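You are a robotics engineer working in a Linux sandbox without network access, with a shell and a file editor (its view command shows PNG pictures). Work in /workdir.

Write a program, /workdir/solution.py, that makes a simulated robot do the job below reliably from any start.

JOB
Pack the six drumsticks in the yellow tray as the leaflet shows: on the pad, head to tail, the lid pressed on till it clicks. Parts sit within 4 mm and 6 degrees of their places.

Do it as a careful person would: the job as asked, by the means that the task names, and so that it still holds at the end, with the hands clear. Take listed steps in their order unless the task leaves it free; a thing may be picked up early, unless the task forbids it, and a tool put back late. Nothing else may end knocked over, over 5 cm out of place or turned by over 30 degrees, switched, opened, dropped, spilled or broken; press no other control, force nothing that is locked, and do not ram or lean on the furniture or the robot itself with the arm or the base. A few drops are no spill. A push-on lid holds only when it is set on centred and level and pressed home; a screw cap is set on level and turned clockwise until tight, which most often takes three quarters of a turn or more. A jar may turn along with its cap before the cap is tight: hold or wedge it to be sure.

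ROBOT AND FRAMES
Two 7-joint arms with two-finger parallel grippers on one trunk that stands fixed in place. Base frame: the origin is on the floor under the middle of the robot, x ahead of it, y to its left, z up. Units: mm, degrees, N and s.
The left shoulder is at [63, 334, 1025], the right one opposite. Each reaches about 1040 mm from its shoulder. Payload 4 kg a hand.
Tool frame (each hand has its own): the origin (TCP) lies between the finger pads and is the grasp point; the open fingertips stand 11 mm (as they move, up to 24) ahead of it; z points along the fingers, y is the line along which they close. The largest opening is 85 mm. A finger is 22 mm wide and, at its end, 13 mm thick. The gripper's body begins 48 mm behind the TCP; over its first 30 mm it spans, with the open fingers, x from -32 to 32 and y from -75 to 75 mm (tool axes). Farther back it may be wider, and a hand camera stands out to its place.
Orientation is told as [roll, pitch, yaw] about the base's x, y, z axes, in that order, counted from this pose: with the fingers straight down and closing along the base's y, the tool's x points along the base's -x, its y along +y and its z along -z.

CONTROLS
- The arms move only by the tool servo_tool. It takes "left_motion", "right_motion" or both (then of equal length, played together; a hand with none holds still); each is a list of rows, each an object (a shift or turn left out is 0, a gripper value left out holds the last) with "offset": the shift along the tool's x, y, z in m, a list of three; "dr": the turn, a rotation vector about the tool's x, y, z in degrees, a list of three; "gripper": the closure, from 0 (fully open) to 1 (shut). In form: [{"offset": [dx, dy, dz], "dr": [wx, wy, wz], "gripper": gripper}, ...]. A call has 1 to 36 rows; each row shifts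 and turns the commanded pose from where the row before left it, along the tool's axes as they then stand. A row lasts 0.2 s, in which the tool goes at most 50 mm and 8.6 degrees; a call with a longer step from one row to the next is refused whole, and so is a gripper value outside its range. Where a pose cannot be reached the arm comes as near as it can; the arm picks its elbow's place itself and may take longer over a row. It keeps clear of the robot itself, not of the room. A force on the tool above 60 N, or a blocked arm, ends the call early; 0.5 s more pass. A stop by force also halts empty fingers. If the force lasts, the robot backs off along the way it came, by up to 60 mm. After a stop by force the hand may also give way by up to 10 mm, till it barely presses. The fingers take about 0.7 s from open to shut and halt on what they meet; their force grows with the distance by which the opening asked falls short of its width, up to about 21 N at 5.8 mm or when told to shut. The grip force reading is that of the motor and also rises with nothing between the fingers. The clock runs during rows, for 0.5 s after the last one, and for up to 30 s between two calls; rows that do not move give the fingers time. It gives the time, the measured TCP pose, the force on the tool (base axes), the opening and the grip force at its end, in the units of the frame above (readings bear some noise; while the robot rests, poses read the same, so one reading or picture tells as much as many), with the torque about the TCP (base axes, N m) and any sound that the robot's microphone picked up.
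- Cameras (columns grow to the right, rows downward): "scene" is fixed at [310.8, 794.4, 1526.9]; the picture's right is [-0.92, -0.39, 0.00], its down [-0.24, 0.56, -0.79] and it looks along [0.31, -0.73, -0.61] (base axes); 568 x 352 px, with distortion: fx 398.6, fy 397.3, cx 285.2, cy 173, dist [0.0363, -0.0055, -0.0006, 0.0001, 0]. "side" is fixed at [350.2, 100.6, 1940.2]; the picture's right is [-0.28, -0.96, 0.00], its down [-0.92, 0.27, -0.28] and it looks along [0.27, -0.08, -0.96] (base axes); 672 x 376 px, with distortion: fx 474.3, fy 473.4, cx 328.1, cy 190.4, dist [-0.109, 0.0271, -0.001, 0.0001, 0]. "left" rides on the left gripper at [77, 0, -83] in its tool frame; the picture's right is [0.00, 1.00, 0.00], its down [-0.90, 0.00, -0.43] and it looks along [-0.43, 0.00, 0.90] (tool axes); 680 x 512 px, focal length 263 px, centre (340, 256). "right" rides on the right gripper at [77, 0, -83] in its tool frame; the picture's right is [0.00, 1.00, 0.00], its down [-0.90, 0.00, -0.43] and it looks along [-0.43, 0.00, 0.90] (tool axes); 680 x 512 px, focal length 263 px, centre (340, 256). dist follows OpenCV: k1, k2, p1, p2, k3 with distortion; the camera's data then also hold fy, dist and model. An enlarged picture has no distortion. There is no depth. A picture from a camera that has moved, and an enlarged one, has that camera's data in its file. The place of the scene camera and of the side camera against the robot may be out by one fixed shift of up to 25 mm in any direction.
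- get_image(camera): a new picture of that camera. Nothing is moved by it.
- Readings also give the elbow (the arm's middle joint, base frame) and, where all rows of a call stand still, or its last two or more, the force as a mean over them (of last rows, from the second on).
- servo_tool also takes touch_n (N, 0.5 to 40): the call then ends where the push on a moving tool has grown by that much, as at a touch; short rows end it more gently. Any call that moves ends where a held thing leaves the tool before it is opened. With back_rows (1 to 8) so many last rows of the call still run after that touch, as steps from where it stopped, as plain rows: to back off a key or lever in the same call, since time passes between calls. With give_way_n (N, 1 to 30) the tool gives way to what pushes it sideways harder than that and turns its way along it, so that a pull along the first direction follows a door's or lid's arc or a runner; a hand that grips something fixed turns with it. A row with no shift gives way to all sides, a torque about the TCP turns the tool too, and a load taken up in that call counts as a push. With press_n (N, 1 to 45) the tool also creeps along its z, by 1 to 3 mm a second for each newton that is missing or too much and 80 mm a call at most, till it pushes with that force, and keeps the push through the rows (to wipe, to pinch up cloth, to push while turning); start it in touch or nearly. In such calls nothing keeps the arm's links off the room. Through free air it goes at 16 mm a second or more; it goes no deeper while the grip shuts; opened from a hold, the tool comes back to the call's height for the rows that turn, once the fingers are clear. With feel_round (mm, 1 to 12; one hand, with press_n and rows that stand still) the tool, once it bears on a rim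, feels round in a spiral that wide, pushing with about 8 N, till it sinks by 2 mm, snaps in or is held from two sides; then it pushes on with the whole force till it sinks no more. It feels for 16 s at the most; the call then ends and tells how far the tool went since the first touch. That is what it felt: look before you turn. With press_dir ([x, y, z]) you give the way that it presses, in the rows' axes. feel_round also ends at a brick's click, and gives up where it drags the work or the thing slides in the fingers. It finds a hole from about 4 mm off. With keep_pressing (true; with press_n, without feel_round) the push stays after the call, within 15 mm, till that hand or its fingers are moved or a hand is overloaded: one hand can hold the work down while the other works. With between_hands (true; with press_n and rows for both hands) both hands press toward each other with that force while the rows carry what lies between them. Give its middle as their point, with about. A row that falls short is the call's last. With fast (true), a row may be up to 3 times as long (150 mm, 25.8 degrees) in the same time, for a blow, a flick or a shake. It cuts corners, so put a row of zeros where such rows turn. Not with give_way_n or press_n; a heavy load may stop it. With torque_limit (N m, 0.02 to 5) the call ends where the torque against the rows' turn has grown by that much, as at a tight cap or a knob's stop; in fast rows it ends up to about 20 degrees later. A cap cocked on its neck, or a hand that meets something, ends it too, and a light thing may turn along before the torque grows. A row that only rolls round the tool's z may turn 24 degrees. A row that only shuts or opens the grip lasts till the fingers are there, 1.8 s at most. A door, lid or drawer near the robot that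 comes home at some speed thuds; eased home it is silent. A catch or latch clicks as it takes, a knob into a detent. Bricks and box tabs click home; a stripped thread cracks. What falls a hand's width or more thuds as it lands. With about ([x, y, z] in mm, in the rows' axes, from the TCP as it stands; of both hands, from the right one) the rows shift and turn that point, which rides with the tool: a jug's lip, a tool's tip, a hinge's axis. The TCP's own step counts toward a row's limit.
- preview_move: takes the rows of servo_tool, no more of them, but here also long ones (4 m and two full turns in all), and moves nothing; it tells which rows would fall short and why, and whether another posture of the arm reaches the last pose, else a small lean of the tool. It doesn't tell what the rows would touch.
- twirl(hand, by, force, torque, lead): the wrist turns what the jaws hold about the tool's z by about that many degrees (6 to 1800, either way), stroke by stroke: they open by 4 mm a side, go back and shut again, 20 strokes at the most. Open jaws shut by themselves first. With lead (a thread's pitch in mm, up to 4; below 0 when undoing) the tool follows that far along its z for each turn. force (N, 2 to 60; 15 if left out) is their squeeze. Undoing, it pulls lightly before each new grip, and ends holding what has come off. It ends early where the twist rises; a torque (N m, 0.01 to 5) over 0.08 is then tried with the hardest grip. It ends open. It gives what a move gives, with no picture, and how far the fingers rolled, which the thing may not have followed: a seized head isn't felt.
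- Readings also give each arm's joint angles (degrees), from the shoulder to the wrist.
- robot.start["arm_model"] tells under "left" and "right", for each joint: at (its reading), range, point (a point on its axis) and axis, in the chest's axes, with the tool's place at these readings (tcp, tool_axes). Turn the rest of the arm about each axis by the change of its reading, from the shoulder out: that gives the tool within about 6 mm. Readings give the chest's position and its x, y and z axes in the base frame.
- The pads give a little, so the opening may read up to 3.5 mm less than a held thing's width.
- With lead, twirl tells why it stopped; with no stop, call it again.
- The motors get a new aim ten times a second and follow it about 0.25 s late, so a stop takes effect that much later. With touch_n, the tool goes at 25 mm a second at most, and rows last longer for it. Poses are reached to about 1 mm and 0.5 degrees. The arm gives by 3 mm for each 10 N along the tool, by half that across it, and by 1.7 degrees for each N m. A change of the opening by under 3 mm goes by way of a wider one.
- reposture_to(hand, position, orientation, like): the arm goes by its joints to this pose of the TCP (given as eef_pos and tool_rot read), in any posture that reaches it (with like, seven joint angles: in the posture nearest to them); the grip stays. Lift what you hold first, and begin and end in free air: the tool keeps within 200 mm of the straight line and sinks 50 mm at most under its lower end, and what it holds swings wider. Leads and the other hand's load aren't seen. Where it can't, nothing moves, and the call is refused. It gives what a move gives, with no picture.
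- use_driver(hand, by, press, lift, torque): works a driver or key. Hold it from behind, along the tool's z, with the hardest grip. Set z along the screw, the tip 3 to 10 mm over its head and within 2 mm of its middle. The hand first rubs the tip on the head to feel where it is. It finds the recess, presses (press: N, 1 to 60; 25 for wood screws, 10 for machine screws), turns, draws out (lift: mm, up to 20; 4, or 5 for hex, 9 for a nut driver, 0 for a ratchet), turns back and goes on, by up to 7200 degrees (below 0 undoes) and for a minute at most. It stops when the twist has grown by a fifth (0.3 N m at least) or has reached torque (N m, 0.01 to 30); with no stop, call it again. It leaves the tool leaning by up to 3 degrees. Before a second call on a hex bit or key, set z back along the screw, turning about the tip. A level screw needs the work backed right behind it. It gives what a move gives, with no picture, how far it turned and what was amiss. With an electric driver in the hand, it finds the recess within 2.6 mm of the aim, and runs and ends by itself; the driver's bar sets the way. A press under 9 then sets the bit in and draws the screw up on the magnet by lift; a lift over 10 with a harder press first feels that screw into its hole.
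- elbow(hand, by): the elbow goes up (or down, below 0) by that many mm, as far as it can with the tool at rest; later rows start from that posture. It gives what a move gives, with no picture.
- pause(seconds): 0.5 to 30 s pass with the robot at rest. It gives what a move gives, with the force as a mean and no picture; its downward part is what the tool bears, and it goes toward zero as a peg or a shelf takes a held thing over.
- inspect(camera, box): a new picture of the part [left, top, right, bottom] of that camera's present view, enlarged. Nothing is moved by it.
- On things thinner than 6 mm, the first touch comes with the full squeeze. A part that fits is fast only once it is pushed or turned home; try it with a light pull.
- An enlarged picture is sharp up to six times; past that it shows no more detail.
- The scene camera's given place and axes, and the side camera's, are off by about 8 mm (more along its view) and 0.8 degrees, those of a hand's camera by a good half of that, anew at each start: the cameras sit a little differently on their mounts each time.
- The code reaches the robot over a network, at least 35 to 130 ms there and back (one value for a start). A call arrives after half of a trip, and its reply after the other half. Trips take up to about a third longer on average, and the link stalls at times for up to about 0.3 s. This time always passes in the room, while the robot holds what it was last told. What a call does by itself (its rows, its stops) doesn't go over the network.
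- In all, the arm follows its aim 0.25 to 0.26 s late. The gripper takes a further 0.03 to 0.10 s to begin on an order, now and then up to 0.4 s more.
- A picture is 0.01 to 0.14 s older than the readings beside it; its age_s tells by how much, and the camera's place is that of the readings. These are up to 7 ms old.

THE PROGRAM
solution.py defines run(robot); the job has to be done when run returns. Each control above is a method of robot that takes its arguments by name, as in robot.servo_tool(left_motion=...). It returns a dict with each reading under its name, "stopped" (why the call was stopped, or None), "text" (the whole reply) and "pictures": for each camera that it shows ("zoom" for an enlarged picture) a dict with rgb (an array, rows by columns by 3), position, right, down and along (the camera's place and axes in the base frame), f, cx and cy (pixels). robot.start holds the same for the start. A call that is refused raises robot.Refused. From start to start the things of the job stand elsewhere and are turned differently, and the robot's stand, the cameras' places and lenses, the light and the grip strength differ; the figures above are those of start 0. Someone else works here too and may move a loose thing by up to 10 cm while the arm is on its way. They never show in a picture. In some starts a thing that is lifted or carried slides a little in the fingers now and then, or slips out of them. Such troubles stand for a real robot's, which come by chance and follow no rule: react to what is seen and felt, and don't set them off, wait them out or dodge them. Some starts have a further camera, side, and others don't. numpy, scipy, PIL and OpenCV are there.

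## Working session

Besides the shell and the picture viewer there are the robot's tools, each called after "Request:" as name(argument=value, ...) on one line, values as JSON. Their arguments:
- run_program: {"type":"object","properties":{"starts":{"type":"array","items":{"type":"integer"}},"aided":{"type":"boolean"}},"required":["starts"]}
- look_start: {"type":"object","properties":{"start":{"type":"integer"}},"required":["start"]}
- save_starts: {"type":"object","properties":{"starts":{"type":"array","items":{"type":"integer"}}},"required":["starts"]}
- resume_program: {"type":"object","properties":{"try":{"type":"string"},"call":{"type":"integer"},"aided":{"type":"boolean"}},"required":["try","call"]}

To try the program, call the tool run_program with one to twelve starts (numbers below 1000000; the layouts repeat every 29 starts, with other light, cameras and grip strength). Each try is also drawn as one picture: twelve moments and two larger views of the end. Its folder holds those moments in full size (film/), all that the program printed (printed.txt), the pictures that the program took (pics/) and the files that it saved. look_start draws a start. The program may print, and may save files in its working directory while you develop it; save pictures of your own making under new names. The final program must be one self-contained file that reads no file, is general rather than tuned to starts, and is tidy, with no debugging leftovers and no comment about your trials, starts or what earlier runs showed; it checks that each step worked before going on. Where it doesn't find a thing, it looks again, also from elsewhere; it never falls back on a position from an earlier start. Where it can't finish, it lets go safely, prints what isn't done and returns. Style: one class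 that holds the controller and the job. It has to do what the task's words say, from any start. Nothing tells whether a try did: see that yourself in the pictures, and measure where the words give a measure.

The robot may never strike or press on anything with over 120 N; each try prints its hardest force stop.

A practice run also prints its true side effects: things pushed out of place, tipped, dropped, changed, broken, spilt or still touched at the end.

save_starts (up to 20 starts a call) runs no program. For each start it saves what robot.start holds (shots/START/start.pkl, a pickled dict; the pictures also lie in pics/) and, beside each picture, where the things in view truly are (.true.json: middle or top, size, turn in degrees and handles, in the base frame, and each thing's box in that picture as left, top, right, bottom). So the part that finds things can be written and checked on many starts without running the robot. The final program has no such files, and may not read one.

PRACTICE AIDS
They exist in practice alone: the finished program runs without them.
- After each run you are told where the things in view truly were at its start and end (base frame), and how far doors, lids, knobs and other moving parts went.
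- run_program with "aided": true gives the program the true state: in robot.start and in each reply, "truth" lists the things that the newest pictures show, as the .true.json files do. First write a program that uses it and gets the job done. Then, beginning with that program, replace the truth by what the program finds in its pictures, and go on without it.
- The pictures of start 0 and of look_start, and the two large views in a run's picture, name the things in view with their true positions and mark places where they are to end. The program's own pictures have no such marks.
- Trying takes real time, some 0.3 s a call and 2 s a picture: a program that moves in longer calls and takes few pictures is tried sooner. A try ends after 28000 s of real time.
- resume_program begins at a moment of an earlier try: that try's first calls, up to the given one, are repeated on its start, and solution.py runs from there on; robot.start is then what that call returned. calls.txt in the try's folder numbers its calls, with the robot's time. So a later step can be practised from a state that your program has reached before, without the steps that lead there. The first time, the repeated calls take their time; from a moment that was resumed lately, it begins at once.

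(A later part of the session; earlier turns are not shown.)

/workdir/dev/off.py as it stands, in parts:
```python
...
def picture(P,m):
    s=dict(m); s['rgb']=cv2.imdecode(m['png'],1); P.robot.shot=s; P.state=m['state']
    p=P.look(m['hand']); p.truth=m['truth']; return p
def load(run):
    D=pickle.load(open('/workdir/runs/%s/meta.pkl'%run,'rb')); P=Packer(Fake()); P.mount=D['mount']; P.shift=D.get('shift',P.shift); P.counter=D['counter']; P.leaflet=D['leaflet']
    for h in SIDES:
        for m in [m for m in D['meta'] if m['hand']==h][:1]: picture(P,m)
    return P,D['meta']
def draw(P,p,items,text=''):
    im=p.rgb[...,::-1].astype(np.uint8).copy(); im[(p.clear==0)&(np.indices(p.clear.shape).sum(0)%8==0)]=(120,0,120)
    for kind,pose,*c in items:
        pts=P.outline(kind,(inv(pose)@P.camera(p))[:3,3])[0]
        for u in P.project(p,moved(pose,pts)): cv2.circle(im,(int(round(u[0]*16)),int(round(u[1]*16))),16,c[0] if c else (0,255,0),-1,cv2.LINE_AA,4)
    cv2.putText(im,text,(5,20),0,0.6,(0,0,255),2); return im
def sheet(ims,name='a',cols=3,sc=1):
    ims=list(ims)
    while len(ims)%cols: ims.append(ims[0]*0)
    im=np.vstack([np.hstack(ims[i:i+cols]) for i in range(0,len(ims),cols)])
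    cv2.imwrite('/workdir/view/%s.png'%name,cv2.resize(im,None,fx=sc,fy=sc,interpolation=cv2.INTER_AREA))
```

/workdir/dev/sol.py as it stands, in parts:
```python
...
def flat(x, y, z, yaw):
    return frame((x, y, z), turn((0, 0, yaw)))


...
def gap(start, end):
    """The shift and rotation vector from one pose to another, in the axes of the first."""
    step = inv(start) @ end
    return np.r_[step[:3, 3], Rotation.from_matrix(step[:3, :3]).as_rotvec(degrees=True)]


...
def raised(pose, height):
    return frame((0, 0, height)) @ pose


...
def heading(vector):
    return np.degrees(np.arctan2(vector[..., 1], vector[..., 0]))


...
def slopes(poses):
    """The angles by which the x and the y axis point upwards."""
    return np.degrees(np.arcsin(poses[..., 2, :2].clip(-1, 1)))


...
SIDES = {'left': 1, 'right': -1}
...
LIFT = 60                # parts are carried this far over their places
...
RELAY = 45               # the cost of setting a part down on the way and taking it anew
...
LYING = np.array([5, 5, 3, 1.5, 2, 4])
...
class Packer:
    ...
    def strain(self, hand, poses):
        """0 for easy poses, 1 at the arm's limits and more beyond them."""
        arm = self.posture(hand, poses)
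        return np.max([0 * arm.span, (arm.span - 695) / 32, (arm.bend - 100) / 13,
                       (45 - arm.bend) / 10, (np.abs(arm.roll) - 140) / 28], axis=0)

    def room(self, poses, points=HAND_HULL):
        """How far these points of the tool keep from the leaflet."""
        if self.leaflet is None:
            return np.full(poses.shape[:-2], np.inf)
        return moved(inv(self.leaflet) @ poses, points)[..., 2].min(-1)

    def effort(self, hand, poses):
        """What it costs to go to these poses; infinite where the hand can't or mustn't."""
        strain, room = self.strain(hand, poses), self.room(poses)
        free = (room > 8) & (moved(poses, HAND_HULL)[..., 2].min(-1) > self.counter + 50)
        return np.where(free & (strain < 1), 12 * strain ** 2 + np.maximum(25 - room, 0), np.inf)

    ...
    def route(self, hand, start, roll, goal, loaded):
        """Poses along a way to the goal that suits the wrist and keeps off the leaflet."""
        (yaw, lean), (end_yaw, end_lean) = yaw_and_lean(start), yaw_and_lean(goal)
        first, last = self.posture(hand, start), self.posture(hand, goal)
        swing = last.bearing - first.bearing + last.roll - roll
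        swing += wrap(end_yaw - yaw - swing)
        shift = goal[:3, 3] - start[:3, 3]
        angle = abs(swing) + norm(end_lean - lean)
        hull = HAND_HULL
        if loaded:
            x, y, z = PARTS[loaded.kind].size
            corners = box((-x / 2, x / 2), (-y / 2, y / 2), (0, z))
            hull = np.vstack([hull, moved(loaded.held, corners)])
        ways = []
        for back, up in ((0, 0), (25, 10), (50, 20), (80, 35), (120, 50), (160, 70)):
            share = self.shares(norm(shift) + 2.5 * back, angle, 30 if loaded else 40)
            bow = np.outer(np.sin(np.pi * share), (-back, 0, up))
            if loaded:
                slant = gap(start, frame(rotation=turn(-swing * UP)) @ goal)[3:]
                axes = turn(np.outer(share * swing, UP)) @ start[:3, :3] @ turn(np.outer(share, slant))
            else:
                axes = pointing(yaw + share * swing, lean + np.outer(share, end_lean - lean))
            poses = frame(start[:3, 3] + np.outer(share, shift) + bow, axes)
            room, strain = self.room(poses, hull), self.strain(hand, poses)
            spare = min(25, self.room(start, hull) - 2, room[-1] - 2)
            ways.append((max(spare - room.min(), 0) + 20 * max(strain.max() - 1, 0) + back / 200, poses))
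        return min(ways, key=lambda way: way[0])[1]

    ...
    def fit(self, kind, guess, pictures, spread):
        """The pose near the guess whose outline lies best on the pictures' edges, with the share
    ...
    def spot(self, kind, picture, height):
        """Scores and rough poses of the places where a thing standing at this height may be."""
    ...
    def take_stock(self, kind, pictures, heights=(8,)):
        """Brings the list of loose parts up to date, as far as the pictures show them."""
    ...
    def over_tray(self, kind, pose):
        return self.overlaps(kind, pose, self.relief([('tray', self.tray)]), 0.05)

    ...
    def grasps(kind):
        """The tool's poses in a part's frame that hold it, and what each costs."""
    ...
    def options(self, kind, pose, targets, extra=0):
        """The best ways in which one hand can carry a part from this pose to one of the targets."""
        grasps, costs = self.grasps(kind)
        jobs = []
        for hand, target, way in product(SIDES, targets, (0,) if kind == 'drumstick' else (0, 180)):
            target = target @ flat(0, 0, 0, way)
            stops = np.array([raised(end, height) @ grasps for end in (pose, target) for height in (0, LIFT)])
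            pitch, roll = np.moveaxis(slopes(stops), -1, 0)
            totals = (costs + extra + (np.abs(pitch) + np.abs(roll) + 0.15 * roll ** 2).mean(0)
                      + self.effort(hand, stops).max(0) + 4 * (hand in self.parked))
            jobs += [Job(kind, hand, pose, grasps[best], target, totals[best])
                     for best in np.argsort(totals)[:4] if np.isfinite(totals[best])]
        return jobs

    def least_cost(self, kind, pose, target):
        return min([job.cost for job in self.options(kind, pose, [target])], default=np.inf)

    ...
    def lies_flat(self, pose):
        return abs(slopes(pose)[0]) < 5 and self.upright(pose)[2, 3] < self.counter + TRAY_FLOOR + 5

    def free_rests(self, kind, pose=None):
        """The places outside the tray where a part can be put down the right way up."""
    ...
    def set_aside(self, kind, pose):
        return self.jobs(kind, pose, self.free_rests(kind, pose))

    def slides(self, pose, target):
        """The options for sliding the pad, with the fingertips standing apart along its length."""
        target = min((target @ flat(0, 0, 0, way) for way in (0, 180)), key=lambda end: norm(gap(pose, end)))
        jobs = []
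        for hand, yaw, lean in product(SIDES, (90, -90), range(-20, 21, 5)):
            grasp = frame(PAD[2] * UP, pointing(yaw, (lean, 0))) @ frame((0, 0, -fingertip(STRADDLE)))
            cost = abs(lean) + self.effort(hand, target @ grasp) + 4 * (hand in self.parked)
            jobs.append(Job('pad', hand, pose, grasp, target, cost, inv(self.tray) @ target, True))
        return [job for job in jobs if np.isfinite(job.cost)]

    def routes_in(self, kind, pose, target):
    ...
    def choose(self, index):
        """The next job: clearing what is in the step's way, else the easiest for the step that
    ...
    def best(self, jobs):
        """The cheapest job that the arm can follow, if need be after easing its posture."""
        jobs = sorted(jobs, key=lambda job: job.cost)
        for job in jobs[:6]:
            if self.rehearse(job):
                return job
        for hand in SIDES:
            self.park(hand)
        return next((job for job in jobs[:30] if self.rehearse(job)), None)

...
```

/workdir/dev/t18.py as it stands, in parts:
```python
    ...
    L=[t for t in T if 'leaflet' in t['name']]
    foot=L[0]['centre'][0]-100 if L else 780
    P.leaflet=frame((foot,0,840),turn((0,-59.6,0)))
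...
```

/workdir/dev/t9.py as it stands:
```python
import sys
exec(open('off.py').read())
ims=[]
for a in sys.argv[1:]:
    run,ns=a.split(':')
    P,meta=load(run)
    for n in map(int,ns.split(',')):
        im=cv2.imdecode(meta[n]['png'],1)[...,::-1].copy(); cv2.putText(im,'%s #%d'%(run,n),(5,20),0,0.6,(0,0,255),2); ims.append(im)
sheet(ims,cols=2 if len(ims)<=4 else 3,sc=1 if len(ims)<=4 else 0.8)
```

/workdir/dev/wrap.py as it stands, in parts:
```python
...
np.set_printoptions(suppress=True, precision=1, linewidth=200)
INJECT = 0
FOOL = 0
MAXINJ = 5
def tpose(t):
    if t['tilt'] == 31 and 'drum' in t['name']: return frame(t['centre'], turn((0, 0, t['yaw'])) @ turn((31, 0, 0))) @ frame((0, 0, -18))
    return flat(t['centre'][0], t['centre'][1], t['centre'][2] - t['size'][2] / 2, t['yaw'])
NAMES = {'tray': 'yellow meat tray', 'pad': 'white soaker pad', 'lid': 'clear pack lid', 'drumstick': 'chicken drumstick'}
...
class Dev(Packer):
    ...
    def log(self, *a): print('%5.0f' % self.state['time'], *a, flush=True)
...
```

```bash
cd /workdir/dev && python - <<'E'
s=open('sol.py').read()
def rep(a,b,n=1):
    global s
    assert s.count(a)==n,(s.count(a),a)
    s=s.replace(a,b)
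rep('''            ways.append((max(spare - room.min(), 0) + 20 * max(strain.max() - 1, 0) + back / 200, poses))
''','''            detour = back / (12 if loaded else 200)     # a load should stay over the counter
            ways.append((max(spare - room.min(), 0) + 100 * max(strain.max() - 1, 0) + detour, poses))
''')
rep('''        jobs = []
        if kind != 'drumstick' or abs(slopes(pose)[1]) < 15:
            jobs = [replace(job, place=inv(self.tray) @ job.target) for job in self.jobs(kind, pose, [target])]
        if all(job.cost > RELAY for job in jobs):
            for rest in self.free_rests(kind, pose):
                onward = RELAY + min(self.least_cost(kind, rest, target), 200)
                jobs += [replace(job, cost=job.cost + onward) for job in self.jobs(kind, pose, [rest])]
        return jobs
''','''        jobs, rolled = [], kind == 'drumstick' and abs(slopes(pose)[1]) > 15
        if not rolled:
            jobs = [replace(job, place=inv(self.tray) @ job.target) for job in self.jobs(kind, pose, [target])]
        if all(job.cost > RELAY for job in jobs):
            for rest in self.free_rests(kind, pose):
                onward = RELAY + min(self.least_cost(kind, rest, target), 200 if rolled else np.inf)
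                jobs += [replace(job, cost=job.cost + onward) for job in self.jobs(kind, pose, [rest])]
        return jobs
''')
rep('''        jobs = sorted(jobs, key=lambda job: job.cost)
''','''        jobs = sorted((job for job in jobs if np.isfinite(job.cost)), key=lambda job: job.cost)
''')
rep('''        return [job for job in jobs if np.isfinite(job.cost)]
''','''        return jobs
''')
open('sol.py','w').write(s)
E
sed -i "s/if L else 780/if L else 830 if s in (2,13,16,20,26,28,8) else 780/" t18.py; python t18.py 2 6 7 15 27 28 26 13 20; cd ..; sed 's/^INJECT = 0/INJECT = 0.3/; s/^FOOL = 0/FOOL = 0.15/; s/^MAXINJ = 5/MAXINJ = 4/' dev/wrap.py | cat dev/sol.py - > solution.py
```

```text
2 foot 830 6 l-5,0 r15,0 r25,0 r25,-15 r-10,0 rf-20,0 lf-15,0 l0,6 2s
6 foot 780 6 l0,0 l0,0 l-10,0 r5,0 l5,0 r0,0 rf0,0(x494) l0,0 1s
7 foot 780 6 lf0,0 r0,0(x503) r0,0 r-10,0 rf0,0 r15,0 lf0,0 lf0,0 1s
15 foot 780 6 l0,0 l-10,-5(x515) rf0,0 r0,0 r10,-5 rf0,0 rf0,0 l0,0 1s
27 foot 780 6 lf0,0 r0,0(x514) rf0,0 r-5,0 rf0,0 r10,0 lf-20,0 lf0,0 1s
28 foot 830 6 l0,0 lf-25,5 lf-15,0 r25,0 l20,0 rf-15,-5 r-5,0 l0,4 2s
26 foot 830 6 l0,0 l30,5 l0,0 r25,0 l-10,0 rf-15,0 rf-10,0 l0,4 1s
13 foot 830 6 l-10,0 rf0,0 rf0,0 r10,-10 r0,0 rf0,5 lf-25,0 l10,2 1s
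20 foot 830 6 l-5,0 r0,0 rf0,-5 rf0,-15 rf0,0 r15,10 lf-25,0 l5,4 1s
```

Request:
run_program(starts=[6,7,8,10,13,28], aided=true)

```text
start 6: the program ran to its end; ended at 830 s after 523 calls; force stops 0; side effects: none; picture: runs/016_start6/film.png
truly, at the start (base frame, mm): yellow meat tray middle [591.0, 130.0, 855.0], turned 168.0 degrees; white soaker pad middle [557.0, 425.0, 859.0], turned -90.0 degrees; chicken drumstick middle [576.0, -107.0, 862.0], turned 7.0 degrees; chicken drumstick middle [574.0, -195.0, 862.0], turned -12.0 degrees; chicken drumstick middle [578.0, -282.0, 862.0], turned 176.0 degrees; chicken drumstick middle [711.0, -192.0, 862.0], turned -81.0 degrees; chicken drumstick middle [630.0, -15.0, 858.0], turned 173.0 degrees; chicken drumstick middle [596.0, -403.0, 858.0], turned -17.0 degrees; clear pack lid middle [692.0, 425.0, 867.0], turned -90.0 degrees; steel chicken tray middle [642.0, -195.0, 846.0], turned -90.0 degrees; blue parts tray middle [642.0, 425.0, 849.0], turned -90.0 degrees
truly, at the end (base frame, mm): yellow meat tray middle [594.0, 130.0, 855.0], turned 168.0 degrees; white soaker pad middle [594.0, 130.0, 845.0], turned -12.0 degrees; chicken drumstick middle [576.0, 132.0, 865.0], turned 77.0 degrees; chicken drumstick middle [685.0, 111.0, 865.0], turned -101.0 degrees; chicken drumstick middle [543.0, 144.0, 865.0], turned -103.0 degrees; chicken drumstick middle [647.0, 117.0, 865.0], turned 78.0 degrees; chicken drumstick middle [611.0, 129.0, 865.0], turned -104.0 degrees; chicken drumstick middle [504.0, 147.0, 865.0], turned 77.0 degrees; clear pack lid middle [594.0, 130.0, 887.0], turned -12.0 degrees; blue parts tray middle [642.0, 425.0, 849.0], turned -90.0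 degrees; steel chicken tray middle [642.0, -195.0, 846.0], turned -90.0 degrees
== step 21 left the tool 4 INJECTED 4 FOOLED 1 ASIDE 3 SEEK 6 pick False 2 failed 15 | Six drumsticks are packed on the pad and the lid has clicked. real 1653

start 7: the program ran to its end; ended at 778 s after 444 calls; force stops 0; side effects: none; picture: runs/016_start7/film.png
truly, at the start (base frame, mm): yellow meat tray middle [596.0, 95.0, 855.0], turned -2.0 degrees; white soaker pad middle [557.0, 475.0, 859.0], turned -90.0 degrees; chicken drumstick middle [568.0, -109.0, 862.0], turned -55.0 degrees; chicken drumstick middle [558.0, -353.0, 858.0], turned 175.0 degrees; chicken drumstick middle [578.0, -232.0, 862.0], turned 176.0 degrees; chicken drumstick middle [710.0, -59.0, 862.0], turned -174.0 degrees; chicken drumstick middle [716.0, -161.0, 862.0], turned -5.0 degrees; chicken drumstick middle [709.0, -234.0, 862.0], turned -6.0 degrees; clear pack lid middle [692.0, 475.0, 867.0], turned -90.0 degrees; steel chicken tray middle [642.0, -145.0, 846.0], turned -90.0 degrees
truly, at the end (base frame, mm): yellow meat tray middle [603.0, 68.0, 855.0], turned 0.0 degrees; white soaker pad middle [602.0, 69.0, 845.0], turned -1.0 degrees; chicken drumstick middle [694.0, 71.0, 865.0], turned -90.0 degrees; chicken drumstick middle [548.0, 71.0, 865.0], turned -90.0 degrees; chicken drumstick middle [511.0, 68.0, 865.0], turned 90.0 degrees; chicken drumstick middle [621.0, 71.0, 865.0], turned -90.0 degrees; chicken drumstick middle [657.0, 66.0, 865.0], turned 90.0 degrees; chicken drumstick middle [584.0, 66.0, 865.0], turned 90.0 degrees; clear pack lid middle [692.0, 475.0, 867.0], turned -90.0 degrees; blue parts tray middle [642.0, 475.0, 849.0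], turned -90.0 degrees
== step 22 INJECTED 4 SLIDE 8 ASIDE 1 SEEK 7 SURVEY 2 failed 7 | Not finished: a lid is missing or out of reach. Still to do: lid. real 1470

start 8: the program ran to its end; ended at 405 s after 195 calls; force stops 0; side effects: none; picture: runs/016_start8/film.png
truly, at the start (base frame, mm): yellow meat tray middle [656.0, 5.0, 855.0], turned 3.0 degrees; white soaker pad middle [607.0, 375.0, 859.0], turned -90.0 degrees; chicken drumstick middle [626.0, -157.0, 862.0], turned 7.0 degrees; chicken drumstick middle [624.0, -245.0, 862.0], turned -12.0 degrees; chicken drumstick middle [628.0, -332.0, 862.0], turned 176.0 degrees; chicken drumstick middle [760.0, -159.0, 862.0], turned -174.0 degrees; chicken drumstick middle [758.0, -247.0, 862.0], turned 9.0 degrees; chicken drumstick middle [759.0, -334.0, 862.0], turned -6.0 degrees; clear pack lid middle [742.0, 375.0, 867.0], turned -90.0 degrees; steel chicken tray middle [692.0, -245.0, 846.0], turned -90.0 degrees
truly, at the end (base frame, mm): yellow meat tray middle [656.0, 5.0, 855.0], turned 3.0 degrees; white soaker pad middle [656.0, 5.0, 845.0], turned -177.0 degrees; chicken drumstick middle [626.0, -157.0, 862.0], turned 7.0 degrees; chicken drumstick middle [624.0, -245.0, 862.0], turned -12.0 degrees; chicken drumstick middle [565.0, -1.0, 865.0], turned 93.0 degrees; chicken drumstick middle [760.0, -159.0, 862.0], turned -174.0 degrees; chicken drumstick middle [665.0, 9.0, 866.0], turned 86.0 degrees; chicken drumstick middle [759.0, -334.0, 862.0], turned -6.0 degrees; clear pack lid middle [742.0, 375.0, 867.0], turned -90.0 degrees; blue parts tray middle [692.0, 375.0, 849.0], turned -90.0 degrees; steel chicken tray middle [692.0, -245.0, 846.0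], turned -90.0 degrees
== step 10 INJECTED 2 SEEK 5 SURVEY 2 failed 4 | Not finished: a drumstick is missing or out of reach. Still to do: drumstick, dr real 767

start 10: the program ran to its end; ended at 605 s after 369 calls; force stops 0; side effects: none; picture: runs/016_start10/film.png
truly, at the start (base frame, mm): yellow meat tray middle [615.0, 46.0, 855.0], turned -149.0 degrees; white soaker pad middle [564.0, 410.0, 859.0], turned -86.0 degrees; chicken drumstick middle [576.0, -157.0, 862.0], turned 7.0 degrees; chicken drumstick middle [567.0, -259.0, 862.0], turned -177.0 degrees; chicken drumstick middle [578.0, -332.0, 862.0], turned 176.0 degrees; chicken drumstick middle [710.0, -159.0, 862.0], turned -174.0 degrees; chicken drumstick middle [708.0, -247.0, 862.0], turned 9.0 degrees; chicken drumstick middle [709.0, -334.0, 862.0], turned -6.0 degrees; clear pack lid middle [698.0, 419.0, 867.0], turned -86.0 degrees; steel chicken tray middle [642.0, -245.0, 846.0], turned -90.0 degrees; blue parts tray middle [648.0, 416.0, 849.0], turned -86.0 degrees
truly, at the end (base frame, mm): yellow meat tray middle [604.0, 45.0, 855.0], turned -152.0 degrees; white soaker pad middle [601.0, 45.0, 845.0], turned -152.0 degrees; chicken drumstick middle [684.0, 89.0, 865.0], turned -61.0 degrees; chicken drumstick middle [588.0, 35.0, 865.0], turned 118.0 degrees; chicken drumstick middle [653.0, 69.0, 865.0], turned 119.0 degrees; chicken drumstick middle [619.0, 55.0, 865.0], turned -62.0 degrees; chicken drumstick middle [555.0, 20.0, 865.0], turned -62.0 degrees; chicken drumstick middle [525.0, -1.0, 865.0], turned 118.0 degrees; clear pack lid middle [604.0, 45.0, 887.0], turned 29.0 degrees; blue parts tray middle [648.0, 416.0, 849.0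], turned -86.0 degrees; steel chicken tray middle [642.0, -245.0, 846.0], turned -90.0 degrees
== step 14 left the tool 2 INJECTED 3 FOOLED 1 ASIDE 2 SEEK 4 failed 8 | Six drumsticks are packed on the pad and the lid has clicked. real 1189

start 13: the program ran to its end; ended at 467 s after 241 calls; force stops 0; side effects: none; picture: runs/016_start13/film.png
truly, at the start (base frame, mm): yellow meat tray middle [675.0, -9.0, 855.0], turned 28.0 degrees; white soaker pad middle [609.0, 348.0, 859.0], turned -91.0 degrees; chicken drumstick middle [626.0, -207.0, 862.0], turned 7.0 degrees; chicken drumstick middle [624.0, -295.0, 862.0], turned -12.0 degrees; chicken drumstick middle [628.0, -382.0, 862.0], turned 176.0 degrees; chicken drumstick middle [760.0, -209.0, 862.0], turned -174.0 degrees; chicken drumstick middle [758.0, -297.0, 862.0], turned 9.0 degrees; chicken drumstick middle [759.0, -384.0, 862.0], turned -6.0 degrees; clear pack lid middle [744.0, 346.0, 867.0], turned -91.0 degrees; steel chicken tray middle [692.0, -295.0, 846.0], turned -90.0 degrees; blue parts tray middle [694.0, 347.0, 849.0], turned -91.0 degrees
truly, at the end (base frame, mm): yellow meat tray middle [673.0, -10.0, 855.0], turned 28.0 degrees; white soaker pad middle [673.0, -10.0, 845.0], turned 28.0 degrees; chicken drumstick middle [626.0, -207.0, 862.0], turned 7.0 degrees; chicken drumstick middle [624.0, -295.0, 862.0], turned -12.0 degrees; chicken drumstick middle [592.0, -53.0, 865.0], turned 118.0 degrees; chicken drumstick middle [755.0, -69.0, 877.0], turned 125.0 degrees; chicken drumstick middle [658.0, -21.0, 865.0], turned 118.0 degrees; chicken drumstick middle [759.0, -384.0, 862.0], turned -6.0 degrees; clear pack lid middle [744.0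, 346.0, 867.0], turned -91.0 degrees; blue parts tray middle [694.0, 347.0, 849.0], turned -91.0 degrees; steel chicken tray middle [692.0, -295.0, 846.0], turned -90.0 degrees
== step 11 left the tool 1 INJECTED 2 SEEK 6 SURVEY 2 failed 6 | Not finished: a drumstick is missing or out of reach. Still to do: drumstick, dr real 835

start 28: the program ran to its end; ended at 506 s after 279 calls; force stops 0; side effects: none; picture: runs/016_start28/film.png
truly, at the start (base frame, mm): yellow meat tray middle [687.0, 142.0, 855.0], turned -179.0 degrees; white soaker pad middle [607.0, 375.0, 859.0], turned -90.0 degrees; chicken drumstick middle [626.0, -157.0, 862.0], turned 7.0 degrees; chicken drumstick middle [624.0, -245.0, 862.0], turned -12.0 degrees; chicken drumstick middle [628.0, -332.0, 862.0], turned 176.0 degrees; chicken drumstick middle [760.0, -159.0, 862.0], turned -174.0 degrees; chicken drumstick middle [725.0, 8.0, 858.0], turned -178.0 degrees; chicken drumstick middle [692.0, -462.0, 858.0], turned -2.0 degrees; clear pack lid middle [742.0, 375.0, 867.0], turned -90.0 degrees
truly, at the end (base frame, mm): yellow meat tray middle [691.0, 141.0, 855.0], turned -179.0 degrees; white soaker pad middle [691.0, 141.0, 845.0], turned -179.0 degrees; chicken drumstick middle [626.0, -157.0, 862.0], turned 7.0 degrees; chicken drumstick middle [624.0, -245.0, 862.0], turned -12.0 degrees; chicken drumstick middle [599.0, 137.0, 865.0], turned 92.0 degrees; chicken drumstick middle [760.0, -159.0, 862.0], turned -174.0 degrees; chicken drumstick middle [731.0, 166.0, 875.0], turned 81.0 degrees; chicken drumstick middle [673.0, 138.0, 865.0], turned 91.0 degrees; clear pack lid middle [742.0, 375.0, 867.0], turned -90.0 degrees;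 blue parts tray middle [692.0, 375.0, 849.0], turned -90.0 degrees; steel chicken tray middle [692.0, -245.0, 846.0], turned -90.0 degrees
== step 14 left the tool 2 INJECTED 2 FOOLED 2 SEEK 6 SURVEY 2 pick False 1 failed 7 | Not finished: a drumstick is missing or out of reach. Still to do: drumstick, dr real 908
```

```bash
cd /workdir && cat > dev/lg.sh <<'E'
# lg.sh run from to
awk -v a=${2:-0} -v b=${3:-9999} '$1>=a && $1<=b' /workdir/runs/$1/log.txt | grep -v -e track_tray -e check_load -e refind -e ' find ' -e 'let go' -e calib -e leaflet -e rehearsal -e 'stock #0 ' | sed -e 's/STOP stopped in row [0-9]* ([a-z]* hand): /STOP /' -e 's/the force on the tool changed by as much as *w*/touch/' -e 's/\.0\b//g' -e 's/  */ /g' -e 's/\. / /g' -e 's/\.\]/]/g' -e 's/TRAVEL failed\(.\{24\}\).*/TRAVEL failed\1/' | cut -c1-${4:-130}
E
chmod +x dev/lg.sh; dev/lg.sh 016_start8 200; echo; dev/lg.sh 016_start13 290; echo;  dev/lg.sh 016_start28 330
```

```text
 200 review #30 [0, 1] (0.88 -0.3 -0.4 0.3 0 0.1)
 200 truly (0 0 -0.5 -1) (-0.2 -0.3 0 0)
 200 == step 2 drumstick right at [ 757 -246 844] slopes [-0 0] flip 180 lean [ 0 -0] cost 94 
 215 pick True w 45.7 20.7
 218 INJECTED slip drumstick 13 of 13 [638 -28 945]
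 219 TRAVEL failed right [638 -28.1 946.1]
 219 PLACE failed
 219 SEEK drumstick [637 3 906]
 223 stock #33 drumstick 5 of 5 [ 758 -333 844] [ 625 -156 844] [ 623 -244 844] [ 759 -157 845] [647 12 846]
 238 review #36 [0, 1] (0.88 -0.7 -0.6 0.6 0.1 0.2) (0.87 8.8 -9.7 0.5 0.2 -10.4)
 238 truly (0 0 -0.5 -1) (-0.2 -0.3 0 0) (9.5 -9.7 0 -11)
 238 == step 2 drumstick right at [646 12 847] slopes [1 0] flip 0 lean [ 0 -0] cost 88 
 258 pick True w 45.5 20.8
 259 INJECTED slip drumstick 2 of 2 [639 -29 945]
 261 TRAVEL failed right [638.6 -28.5 944.
 261 PLACE failed
 261 SEEK drumstick [637 2 907]
 264 stock #39 drumstick 5 of 5 [ 625 -156 844] [ 758 -333 844] [ 623 -244 844] [ 759 -157 845] [654 10 850]
 282 review #42 [0, 1] (0.90 -0.7 -0.6 0.2 0 0.3) (0.93 6 -17.5 3.8 31.6 -7.3)
 282 truly (0 0 -0.5 -0) (0.8 -0.3 0 0) (6.7 -18.3 3.6 -6.8 TILT 31)
 288 == step 2 NO JOB
 294 review #44 [0, 1] (0.90 -0.7 -0.5 0.5 0.1 0.3) (0.92 5.8 -17.7 3.7 30.8 -6.6)
 294 truly (0 0 -0.5 -0) (0.8 -0.3 0 0) (6.7 -18.3 3.6 -6.8 TILT 31)
 294 SEEK drumstick [655 6 840]
 299 stock #45 drumstick 5 of 5 [655 10 850] [ 625 -156 844] [ 758 -333 844] [ 623 -244 844] [ 759 -157 845]
 306 == step 2 NO JOB
 306 SURVEY
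 326 stock #47 drumstick 5 of 5 [654 11 850] [ 625 -156 845] [ 758 -333 845] [ 623 -244 844] [ 759 -158 845]
 335 == step 2 NO JOB
 342 review #54 [0, 1] (0.89 -0.3 -0.7 0.5 0.1 0.3) (0.91 6.3 -17.9 3.3 30.7 -6.5)
 342 truly (0 0 -0.5 -0) (0.8 -0.3 0 0) (6.7 -18.3 3.6 -6.8 TILT 31)
 342 SEEK drumstick [655 6 840]
 348 stock #55 drumstick 5 of 5 [655 10 850] [ 625 -156 845] [ 758 -333 845] [ 623 -244 844] [ 759 -158 845]
 353 == step 2 NO JOB
 353 SURVEY
 370 reposture left [-14, 4.5, -2.2, 88.2, -0.1, 87.2, 11.7]
 378 stock #57 drumstick 5 of 5 [654 11 850] [ 625 -156 845] [ 758 -333 844] [ 623 -244 845] [ 759 -157 845]
 387 == step 2 NO JOB
 395 review #64 [0, 1] (0.88 -0.5 -0.6 0.5 0.1 0.2) (0.91 6.2 -17.9 3.6 30.3 -6.6)
 395 truly (0 0 -0.5 -0) (0.8 -0.3 0 0) (6.7 -18.3 3.6 -6.8 TILT 31)
 395 SEEK drumstick [655 6 840]
 400 stock #65 drumstick 5 of 5 [655 10 850] [ 625 -156 845] [ 758 -333 844] [ 623 -244 845] [ 759 -157 845]
 405 == step 2 NO JOB

 302 review #49 [0, 1, 2] (0.87 2.3 0.1 0.7 0 0.4) (0.87 -0.1 0.2 0.3 -0 0.5)
 302 truly (0 0 -0.5 -0) (2.1 0.2 0 0) (-0.7 0.1 0 0)
 302 == step 3 drumstick right at [ 759 -207 845] slopes [ 2 -0] flip 0 lean [-10 15] cost 110 
 319 pick True w 43.4 27.5
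 322 INJECTED slip drumstick 13 of 13 [733 -13 948]
 324 TRAVEL failed right [733.8 -13.5 948.
 324 PLACE failed
 324 SEEK drumstick [721 17 906]
 330 stock #52 drumstick 3 of 4 [ 626 -206 844] [ 625 -287 847] [ 759 -382 845]
 348 review #55 [0, 1, 2] (0.87 1.8 -0 0.9 0.1 0.4) (0.85 -0.7 0.2 0.5 0 0.5) (0.07 0.9 -0.6 0.2 0 1)
 348 truly (0 0 -0.5 -0) (2.1 0.2 0 0) (-0.7 0.1 0 0) (-0.7 73.3 0 0)
 354 review #57 [0, 1, 2] (0.88 2.2 0.1 0.7 0 0.2) (0.87 -0.5 0.3 0.5 0 0.2) (0.10 -3.1 0.2 -0.5 -0 0.3)
 354 truly (0 0 -0.5 -0) (2.1 0.2 0 0) (-0.7 0.1 0 0) (-0.7 73.3 0 0)
 354 SEEK drumstick [673 -9 840]
 361 stock #58 drumstick 4 of 4 [ 626 -206 844] [ 625 -287 847] [ 759 -382 845] [744 -66 863]
 380 == step 3 NO JOB
 380 SURVEY
 398 stock #60 drumstick 4 of 4 [ 625 -205 845] [ 623 -293 845] [ 759 -382 845] [742 -68 865]
 405 == step 3 NO JOB
 413 review #67 [0, 1, 2] (0.90 2.3 0 0.7 0 0.3) (0.88 -0.2 0.3 0.4 0 0.3) (0.10 -6.1 -1.4 0.6 0 0.8)
 413 truly (0 0 -0.5 -0) (2.1 0.2 0 0) (-0.7 0.1 0 0) (-0.7 73.3 0 0)
 413 SEEK drumstick [673 -9 840]
 417 stock #68 drumstick 4 of 4 [ 625 -205 845] [ 623 -293 845] [ 759 -382 845] [742 -68 865]
 423 == step 3 NO JOB
 423 SURVEY
 441 stock #70 drumstick 4 of 4 [ 625 -205 846] [ 623 -293 845] [ 758 -382 845] [741 -68 865]
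 448 == step 3 NO JOB
 455 review #77 [0, 1, 2] (0.87 2.3 0.2 1 0 0.2) (0.86 -0.3 0.4 0.6 0 0.2) (0.15 -5 8.9 1.5 30.8 -3.5)
 455 truly (0 0 -0.5 -0) (2.1 0.2 0 0) (-0.7 0.1 0 0) (-0.7 73.3 0 0)
 455 SEEK drumstick [673 -8 840]
 463 stock #78 drumstick 4 of 4 [742 -68 865] [ 625 -205 846] [ 623 -293 845] [ 758 -382 845]
 467 == step 3 NO JOB

 335 PLACE failed
 345 STOP touch[ 1 -0.7 7.9] [0.4, -0.1, 0.7]
 354 review #59 [0, 1, 2] (0.84 -0.3 0.5 0.2 0 0.5) (0.87 -1.6 -0.4 0.1 0 -0.2) (0.00 0.4 -2.1 -0.1 0.1 0.3)
 354 truly (-0 -0 -0.5 -0) (-0.4 0.6 0 1) (-0.7 -0.3 0 0) (-0.7 72.9 0 0)
 354 == step 3 drumstick left at [727 5 842] slopes [0 0] flip 0 lean [ 0 20] cost 133 
 354 FOOLED tray [-20.9 40.9 0 0 0 -11 ]
 369 pick True w 44.8 40.3
 376 INJECTED slip drumstick 1 of 1 [718 141 947]
 378 TRAVEL failed left [718.2 140.3 946.8
 378 PLACE failed
 378 SEEK drumstick [723 170 908]
 381 stock #64 drumstick 4 of 4 [ 624 -246 846] [ 626 -158 847] [ 760 -159 846] [722 170 861]
 397 review #67 [0, 1, 2] (0.89 0.4 0.3 0.4 0.1 0.5) (0.89 -1.1 -0.7 0.1 0 -0.3) (0.35 -5.2 16.7 7.4 30.6 -3.4)
 397 truly (-0 -0 -0.5 -0) (-0.4 0.6 0 1) (-0.7 -0.3 0 0) (26.3 14.5 10 -10 TILT 34)
 402 == step 3 NO JOB
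 408 review #69 [0, 1, 2] (0.87 -0.2 0.4 0 0 0.4) (0.89 -1.4 -0.7 0.2 0 -0.2) (0.37 4 0.6 -0.8 0 3.3)
 408 truly (-0 -0 -0.5 -0) (-0.4 0.6 0 1) (-0.7 -0.3 0 0) (26.3 14.5 10 -10 TILT 34)
 408 SEEK drumstick [691 140 841]
 413 stock #70 drumstick 4 of 4 [721 170 860] [ 624 -246 846] [ 626 -158 847] [ 760 -159 846]
 418 == step 3 NO JOB
 418 SURVEY
 433 stock #72 drumstick 4 of 4 [721 170 862] [ 624 -246 846] [ 626 -158 847] [ 760 -160 846]
 441 == step 3 NO JOB
 448 review #79 [0, 1, 2] (0.87 0.3 0.3 0.4 0 0.5) (0.89 -1 -0.7 0.3 0 -0.2) (0.32 -6.8 9.1 6.4 -0.4 0.3)
 448 truly (-0 -0 -0.5 -0) (-0.4 0.6 0 1) (-0.7 -0.3 0 0) (26.3 14.5 10 -10 TILT 34)
 448 SEEK drumstick [691 140 841]
 455 stock #80 drumstick 4 of 4 [721 170 861] [ 624 -246 846] [ 626 -158 847] [ 760 -160 846]
 459 == step 3 NO JOB
 459 SURVEY
 478 stock #82 drumstick 4 of 4 [721 171 861] [ 624 -246 846] [ 626 -158 847] [ 761 -159 846]
 491 == step 3 NO JOB
 498 review #89 [0, 1, 2] (0.88 0.6 0.2 0.3 0 0.5) (0.90 -0.8 -0.8 0.2 0 -0.2) (0.41 -6 17.4 15.1 31 4.6)
 498 truly (-0 -0 -0.5 -0) (-0.4 0.6 0 1) (-0.7 -0.3 0 0) (26.3 14.5 10 -10 TILT 34)
 498 SEEK drumstick [691 139 841]
 502 stock #90 drumstick 4 of 4 [721 170 861] [ 624 -246 846] [ 626 -158 847] [ 761 -159 846]
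 506 == step 3 NO JOB
```

```bash
cd /workdir && grep -c rehearsal runs/016_start*/log.txt; cd dev; cat > t19.py <<'E'
exec(open('off.py').read())
for run,n,rests,packed in (('016_start8',64,[(628,-332,176),(758,-247,9)],{0,1}),('016_start13',78,[(628,-382,176),(758,-297,9),(760,-209,-174)],{0,1,2}),('016_start28',90,[(628,-332,176),(692,-462,-2),(725,8,-178)],{0,1,2})):
    P,meta=load(run); P.tray=meta[n]['tray']; P.packed=packed; pics=[picture(P,m) for m in meta[n:n+2]]; P.rehearse=lambda j:True; P.park=lambda h:None
    P.rests['drumstick']=[flat(x,y,844,a) for x,y,a in rests]
    P.take_stock('drumstick',pics,heights=(4,18,32)); k='drumstick'
    pose=[p for p in P.loose[k] if p[1,3]>-100][0]; print(run,pose[:3,3],slopes(pose),heading(pose[:,0]),'over',P.over_tray(k,pose),'flat',P.lies_flat(pose),'free',len(P.free_rests(k,pose)))
    G=P.grasps(k)[0]
    for h in SIDES:
        e=np.maximum(P.effort(h,pose@G),P.effort(h,raised(pose@G,LIFT))); print(' ',h,'feasible at pose',np.isfinite(e).sum(),'room',P.room(pose@G).max().round(),'strain',P.strain(h,pose@G).min().round(2))
    print('  aside',sorted(round(j.cost) for j in P.set_aside(k,pose))[:3], P.choose(len(packed)) is not None)
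E
python t19.py; python t9.py 016_start8:64 016_start13:78 016_start28:90 016_start7:$(grep -o 'review #[0-9]*' ../runs/016_start7/log.txt | tail -1 | tr -dc 0-9)
```

```text
runs/016_start10/log.txt:0
runs/016_start13/log.txt:0
runs/016_start28/log.txt:0
runs/016_start6/log.txt:0
runs/016_start7/log.txt:0
runs/016_start8/log.txt:0
016_start8 [654.6  10.1 849.9] [-0.5 30.8] 86.34719746137426 over True flat True free 4
  left feasible at pose 0 room 105.0 strain 0.42
  right feasible at pose 4 room 105.0 strain 0.0
  aside [] False
016_start13 [744.8 -66.9 862.4] [25.2 18.9] 124.66056675614658 over True flat False free 6
  left feasible at pose 0 room 32.0 strain 3.55
  right feasible at pose 0 room 32.0 strain 2.45
  aside [] False
016_start28 [721.9 170.2 859.3] [14.7 29.4] 81.44763093288385 over True flat False free 6
  left feasible at pose 0 room 51.0 strain 2.2
  right feasible at pose 0 room 51.0 strain 1.01
  aside [] False
```

View /workdir/view/a.png

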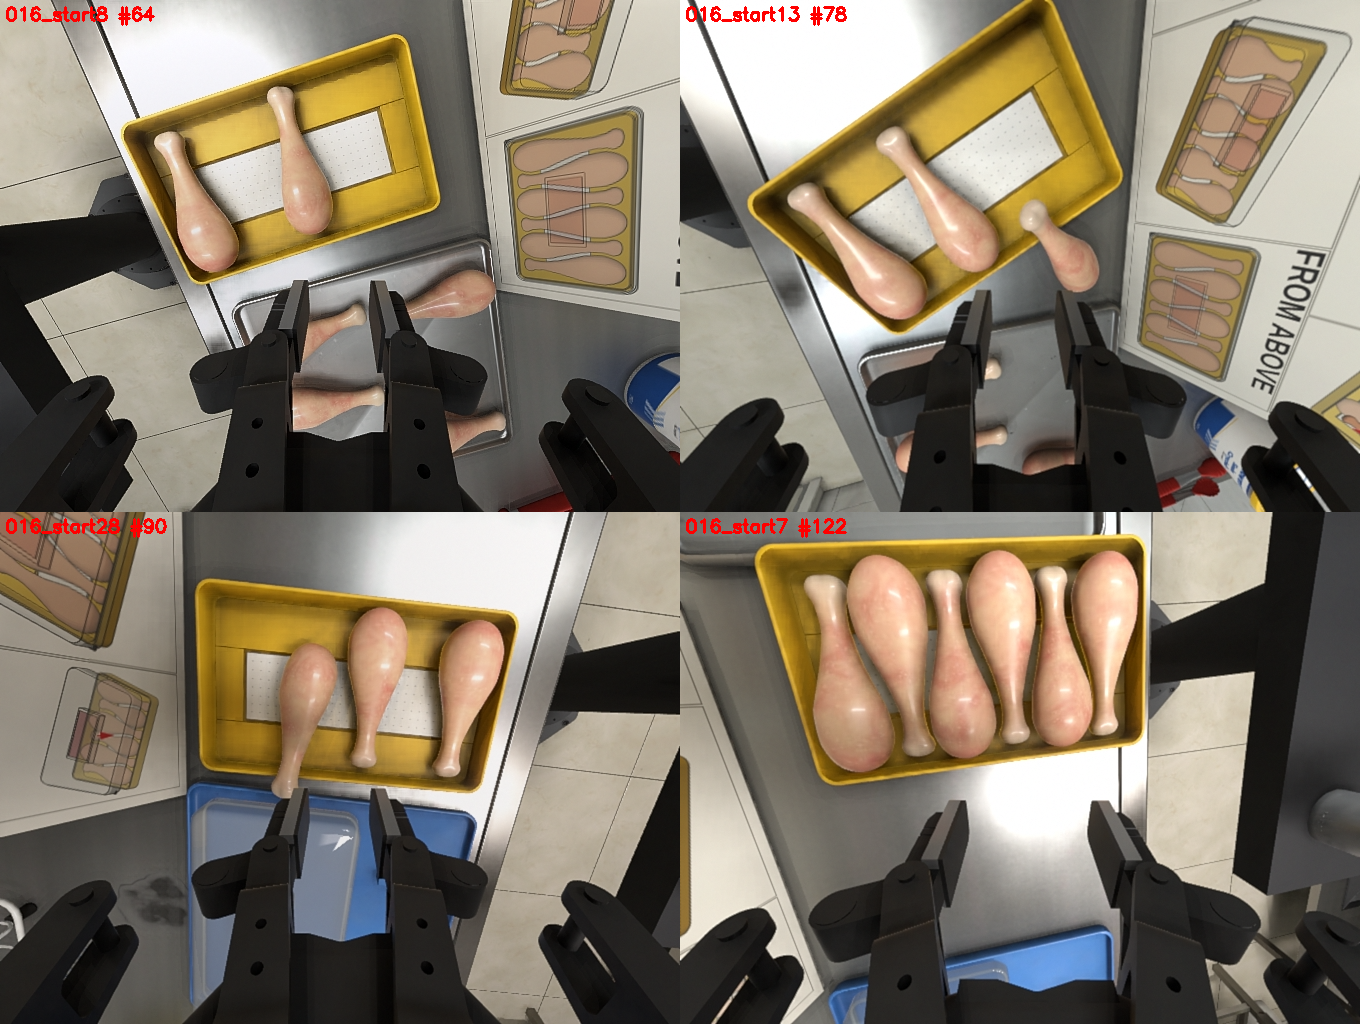

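```bash
cd /workdir && dev/lg.sh 016_start7 100 400 110| grep -v -e truly -e 'TRAVEL' -e 'PLACE'; echo ...; dev/lg.sh 016_start7 650 778 110 | grep -v -e truly -e review
```

```text
 140 pick True w 56 40.7
 144 INJECTED slip pad 14 of 14 [600 95 925]
 145 SEEK pad [600 96 905]
 149 stock #20 pad 1 of 1 [591 122 848]
 157 review #23 [] (0.99 -7.5 25.2 3.7 0.2 -3.6)
 157 == step 0 pad left at [590 122 848] slopes [0 0] flip 90 lean [ 0 -0] cost 0 SLIDE
 171 STOP touch[0.1 1.6 5 ] [0.2, 0.1, 1]
 184 review #26 [] (0.99 -2.3 9.5 2.4 3.5 -1.7)
 184 == step 0 pad left at [591 122 848] slopes [0 0] flip 90 lean [ 0 -0] cost 0 SLIDE
 187 stock #27 pad 1 of 1 [597 98 846]
 192 review #29 [] (0.99 -2.1 9.6 2.2 3.1 -1.7)
 192 == step 0 pad left at [597 98 846] slopes [0 3] flip 90 lean [ 0 -0] cost 0 SLIDE
 204 STOP touch[-0.1 0.7 6 ] [0.6, -0.1, -0.1]
 213 review #32 [] (0.99 -2.4 9.6 2.1 4.3 -1.7)
 213 == step 0 pad left at [598 90 846] slopes [0 4] flip 90 lean [ 0 -0] cost 0 SLIDE
 222 STOP touch[0.1 0.1 6.2] [-0.3, 0.6, 0.6]
 232 review #35 [] (0.98 -2.2 9.7 2.5 3.4 -1.7)
 232 == step 0 pad left at [599 81 846] slopes [0 3] flip 90 lean [ 0 -0] cost 0 SLIDE
 243 STOP touch [-0.2 -0.6 5.9] [0.5, -0.8, 0.7]
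 252 review #38 [] (0.98 -2 3.9 2.2 0.9 -1.5)
 252 == step 0 pad left at [601 72 846] slopes [0 1] flip 90 lean [ 0 -0] cost 0 SLIDE
 264 STOP touch[1.4 0.7 5.7] [-0.6, -0.9, -0.6]
 273 review #41 [] (0.98 -1.7 1.6 1.9 1.5 -1.4)
 273 == step 0 pad left at [602 70 846] slopes [0 1] flip 90 lean [ 0 -0] cost 0 SLIDE
 285 STOP touch[ 1.7 -0.1 5.5] [0.6, 0, -0.1]
 293 review #44 [] (0.98 -1.8 1.3 2.2 1 -1.3)
 293 == step 0 pad left at [603 70 846] slopes [0 1] flip 90 lean [ 0 -0] cost 0 SLIDE
 304 STOP touch[0.5 0 6 ] [-0.5, 0.4, 0.5]
 310 review #46 [0] (0.99 -0.7 0.7 0.3 0 -1)
 314 == step 1 drumstick right at [ 558 -351 840] slopes [-0 -0] flip 0 lean [ 0 -0] cost 61 
 325 pick True w 44.6 40.5
 327 INJECTED slip drumstick 9 of 15 [ 544 -118 948]
 329 SEEK drumstick [527 -91 910]
 332 stock #49 drumstick 6 of 6 [ 579 -230 844] [ 717 -159 845] [ 710 -232 845] [711 -57 845] [ 614 -140 844] 
 348 review #52 [0] (0.00 -3.2 1.5 -0.1 0 4.1)
 348 == step 1 drumstick right at [ 579 -230 844] slopes [ 0 -0] flip 0 lean [ 0 -0] cost 46 
 364 pick True w 44.9 41.3
 367 INJECTED slip drumstick 10 of 13 [534 -21 950]
 368 SEEK drumstick [524 9 912]
 371 stock #55 drumstick 6 of 6 [711 -57 844] [ 717 -159 845] [ 710 -232 845] [ 614 -140 844] [ 528 -144 846] 
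 387 review #58 [0] (0.21 -5.3 -1.1 5.6 -31.2 -2.9)
 392 == step 1 drumstick left at [532 -28 859] slopes [ 16 -30] flip 0 lean [15 15] cost 61 ASIDE [ 579 -230 8
...
 652 stock #104 lid 0 of 1
 652 SURVEY
 682 stock #106 lid 0 of 1
 698 == step 7 NO JOB
 707 SEEK lid [604 69 840]
 716 stock #114 lid 0 of 1
 723 == step 7 NO JOB
 723 SURVEY
 739 reposture left [-11, 4.6, 1.1, 88.1, -0.2, 87.5, 12.2]
 746 stock #116 lid 0 of 1
 762 == step 7 NO JOB
 766 SEEK lid [604 69 840]
 771 stock #123 lid 0 of 1
 777 == step 7 NO JOB
```

```bash
cd /workdir; grep -e 'stock #0' -e 'find lid' runs/016_start7/log.txt | cut -c1-150 | head -8; cd dev; cat > t20.py <<'E'
exec(open('off.py').read())
P,meta=load('016_start7'); P.tray=meta[100]['tray']; ims=[]
for n in (0,1,2,106,107,116):
    p=picture(P,meta[n]); G=[tpose(t) for t in p.truth if t['name']==NAMES['lid']]
    if not G: print(n,'no truth'); ims.append(draw(P,p,[],'#%d'%n)); continue
    fs=[P.fit('lid',G[0]@flat(0,0,0,a),[p],LYING) for a in (0,180)]; f=max(fs,key=lambda f:f.support)
    print(n,'%.2f %.2f'%(f.support,f.in_view),gap(G[0],f.pose),[(round(s,2),*q[:2,3],round(heading(q[:,0]))) for s,q in sorted(P.spot('lid',p,848),key=lambda h:-h[0]) if P.room(q,np.zeros((1,3)))>0][:3])
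    ims.append(draw(P,p,[('lid',f.pose)],'#%d'%n))
sheet(ims,cols=3,sc=0.75)
E
python t20.py | sed 's/np.float[0-9]*//g; s/np.int64//g' | cut -c1-200
```

```text
   93   stock #0 pad 1 of 1 [558. 476. 859.]
   93   stock #0 drumstick 6 of 6 [ 558. -351.  840.] [ 717. -159.  845.] [ 710. -232.  845.] [ 569. -107.  845.] [ 579. -230.  845.] [711. -57. 845.]
   93     #5 find lid sup 0.66 view 1.00 moved [ 0.  -0.3  0.  -0.3 -0.   0. ] true-err [  1.6 -37.1   3.7  -9.   -0.2   0.1] tilt 0
   93   stock #0 lid 0 of 1
0 0.95 1.00 [ 1.   0.7  6.3  3.1 -2.  -1. ] [((0.35), (690.0), (474.0), -90), ((0.35), (720.0), (474.0), 90), ((0.35), (690.0), (477.0), -90)]
1 0.98 1.00 [ 2.  -0.2  5.4  1.2 -0.5 -0.2] [((0.35), (720.0), (471.0), 90), ((0.35), (690.0), (474.0), -90), ((0.35), (720.0), (474.0), 90)]
2 0.98 1.00 [1.5 0.3 3.9 0.8 0.2 0.1] [((0.49), (789.0), (-372.0), 180), ((0.32), (693.0), (471.0), -90), ((0.32), (720.0), (471.0), 90)]
106 0.93 1.00 [-2.1  0.7  2.   0.3  1.3  0.7] [((0.34), (720.0), (474.0), 90), ((0.34), (690.0), (477.0), -90), ((0.34), (720.0), (477.0), 90)]
107 0.97 1.00 [ 2.1  0.2  5.9  1.6 -1.  -0.4] [((0.39), (720.0), (471.0), 90), ((0.39), (690.0), (474.0), -90), ((0.39), (720.0), (474.0), 90)]
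116 0.96 1.00 [ 0.4  0.8  4.6  2.3 -0.6 -0.5] [((0.33), (690.0), (474.0), -90), ((0.33), (693.0), (474.0), -90), ((0.33), (720.0), (474.0), 90)]
```

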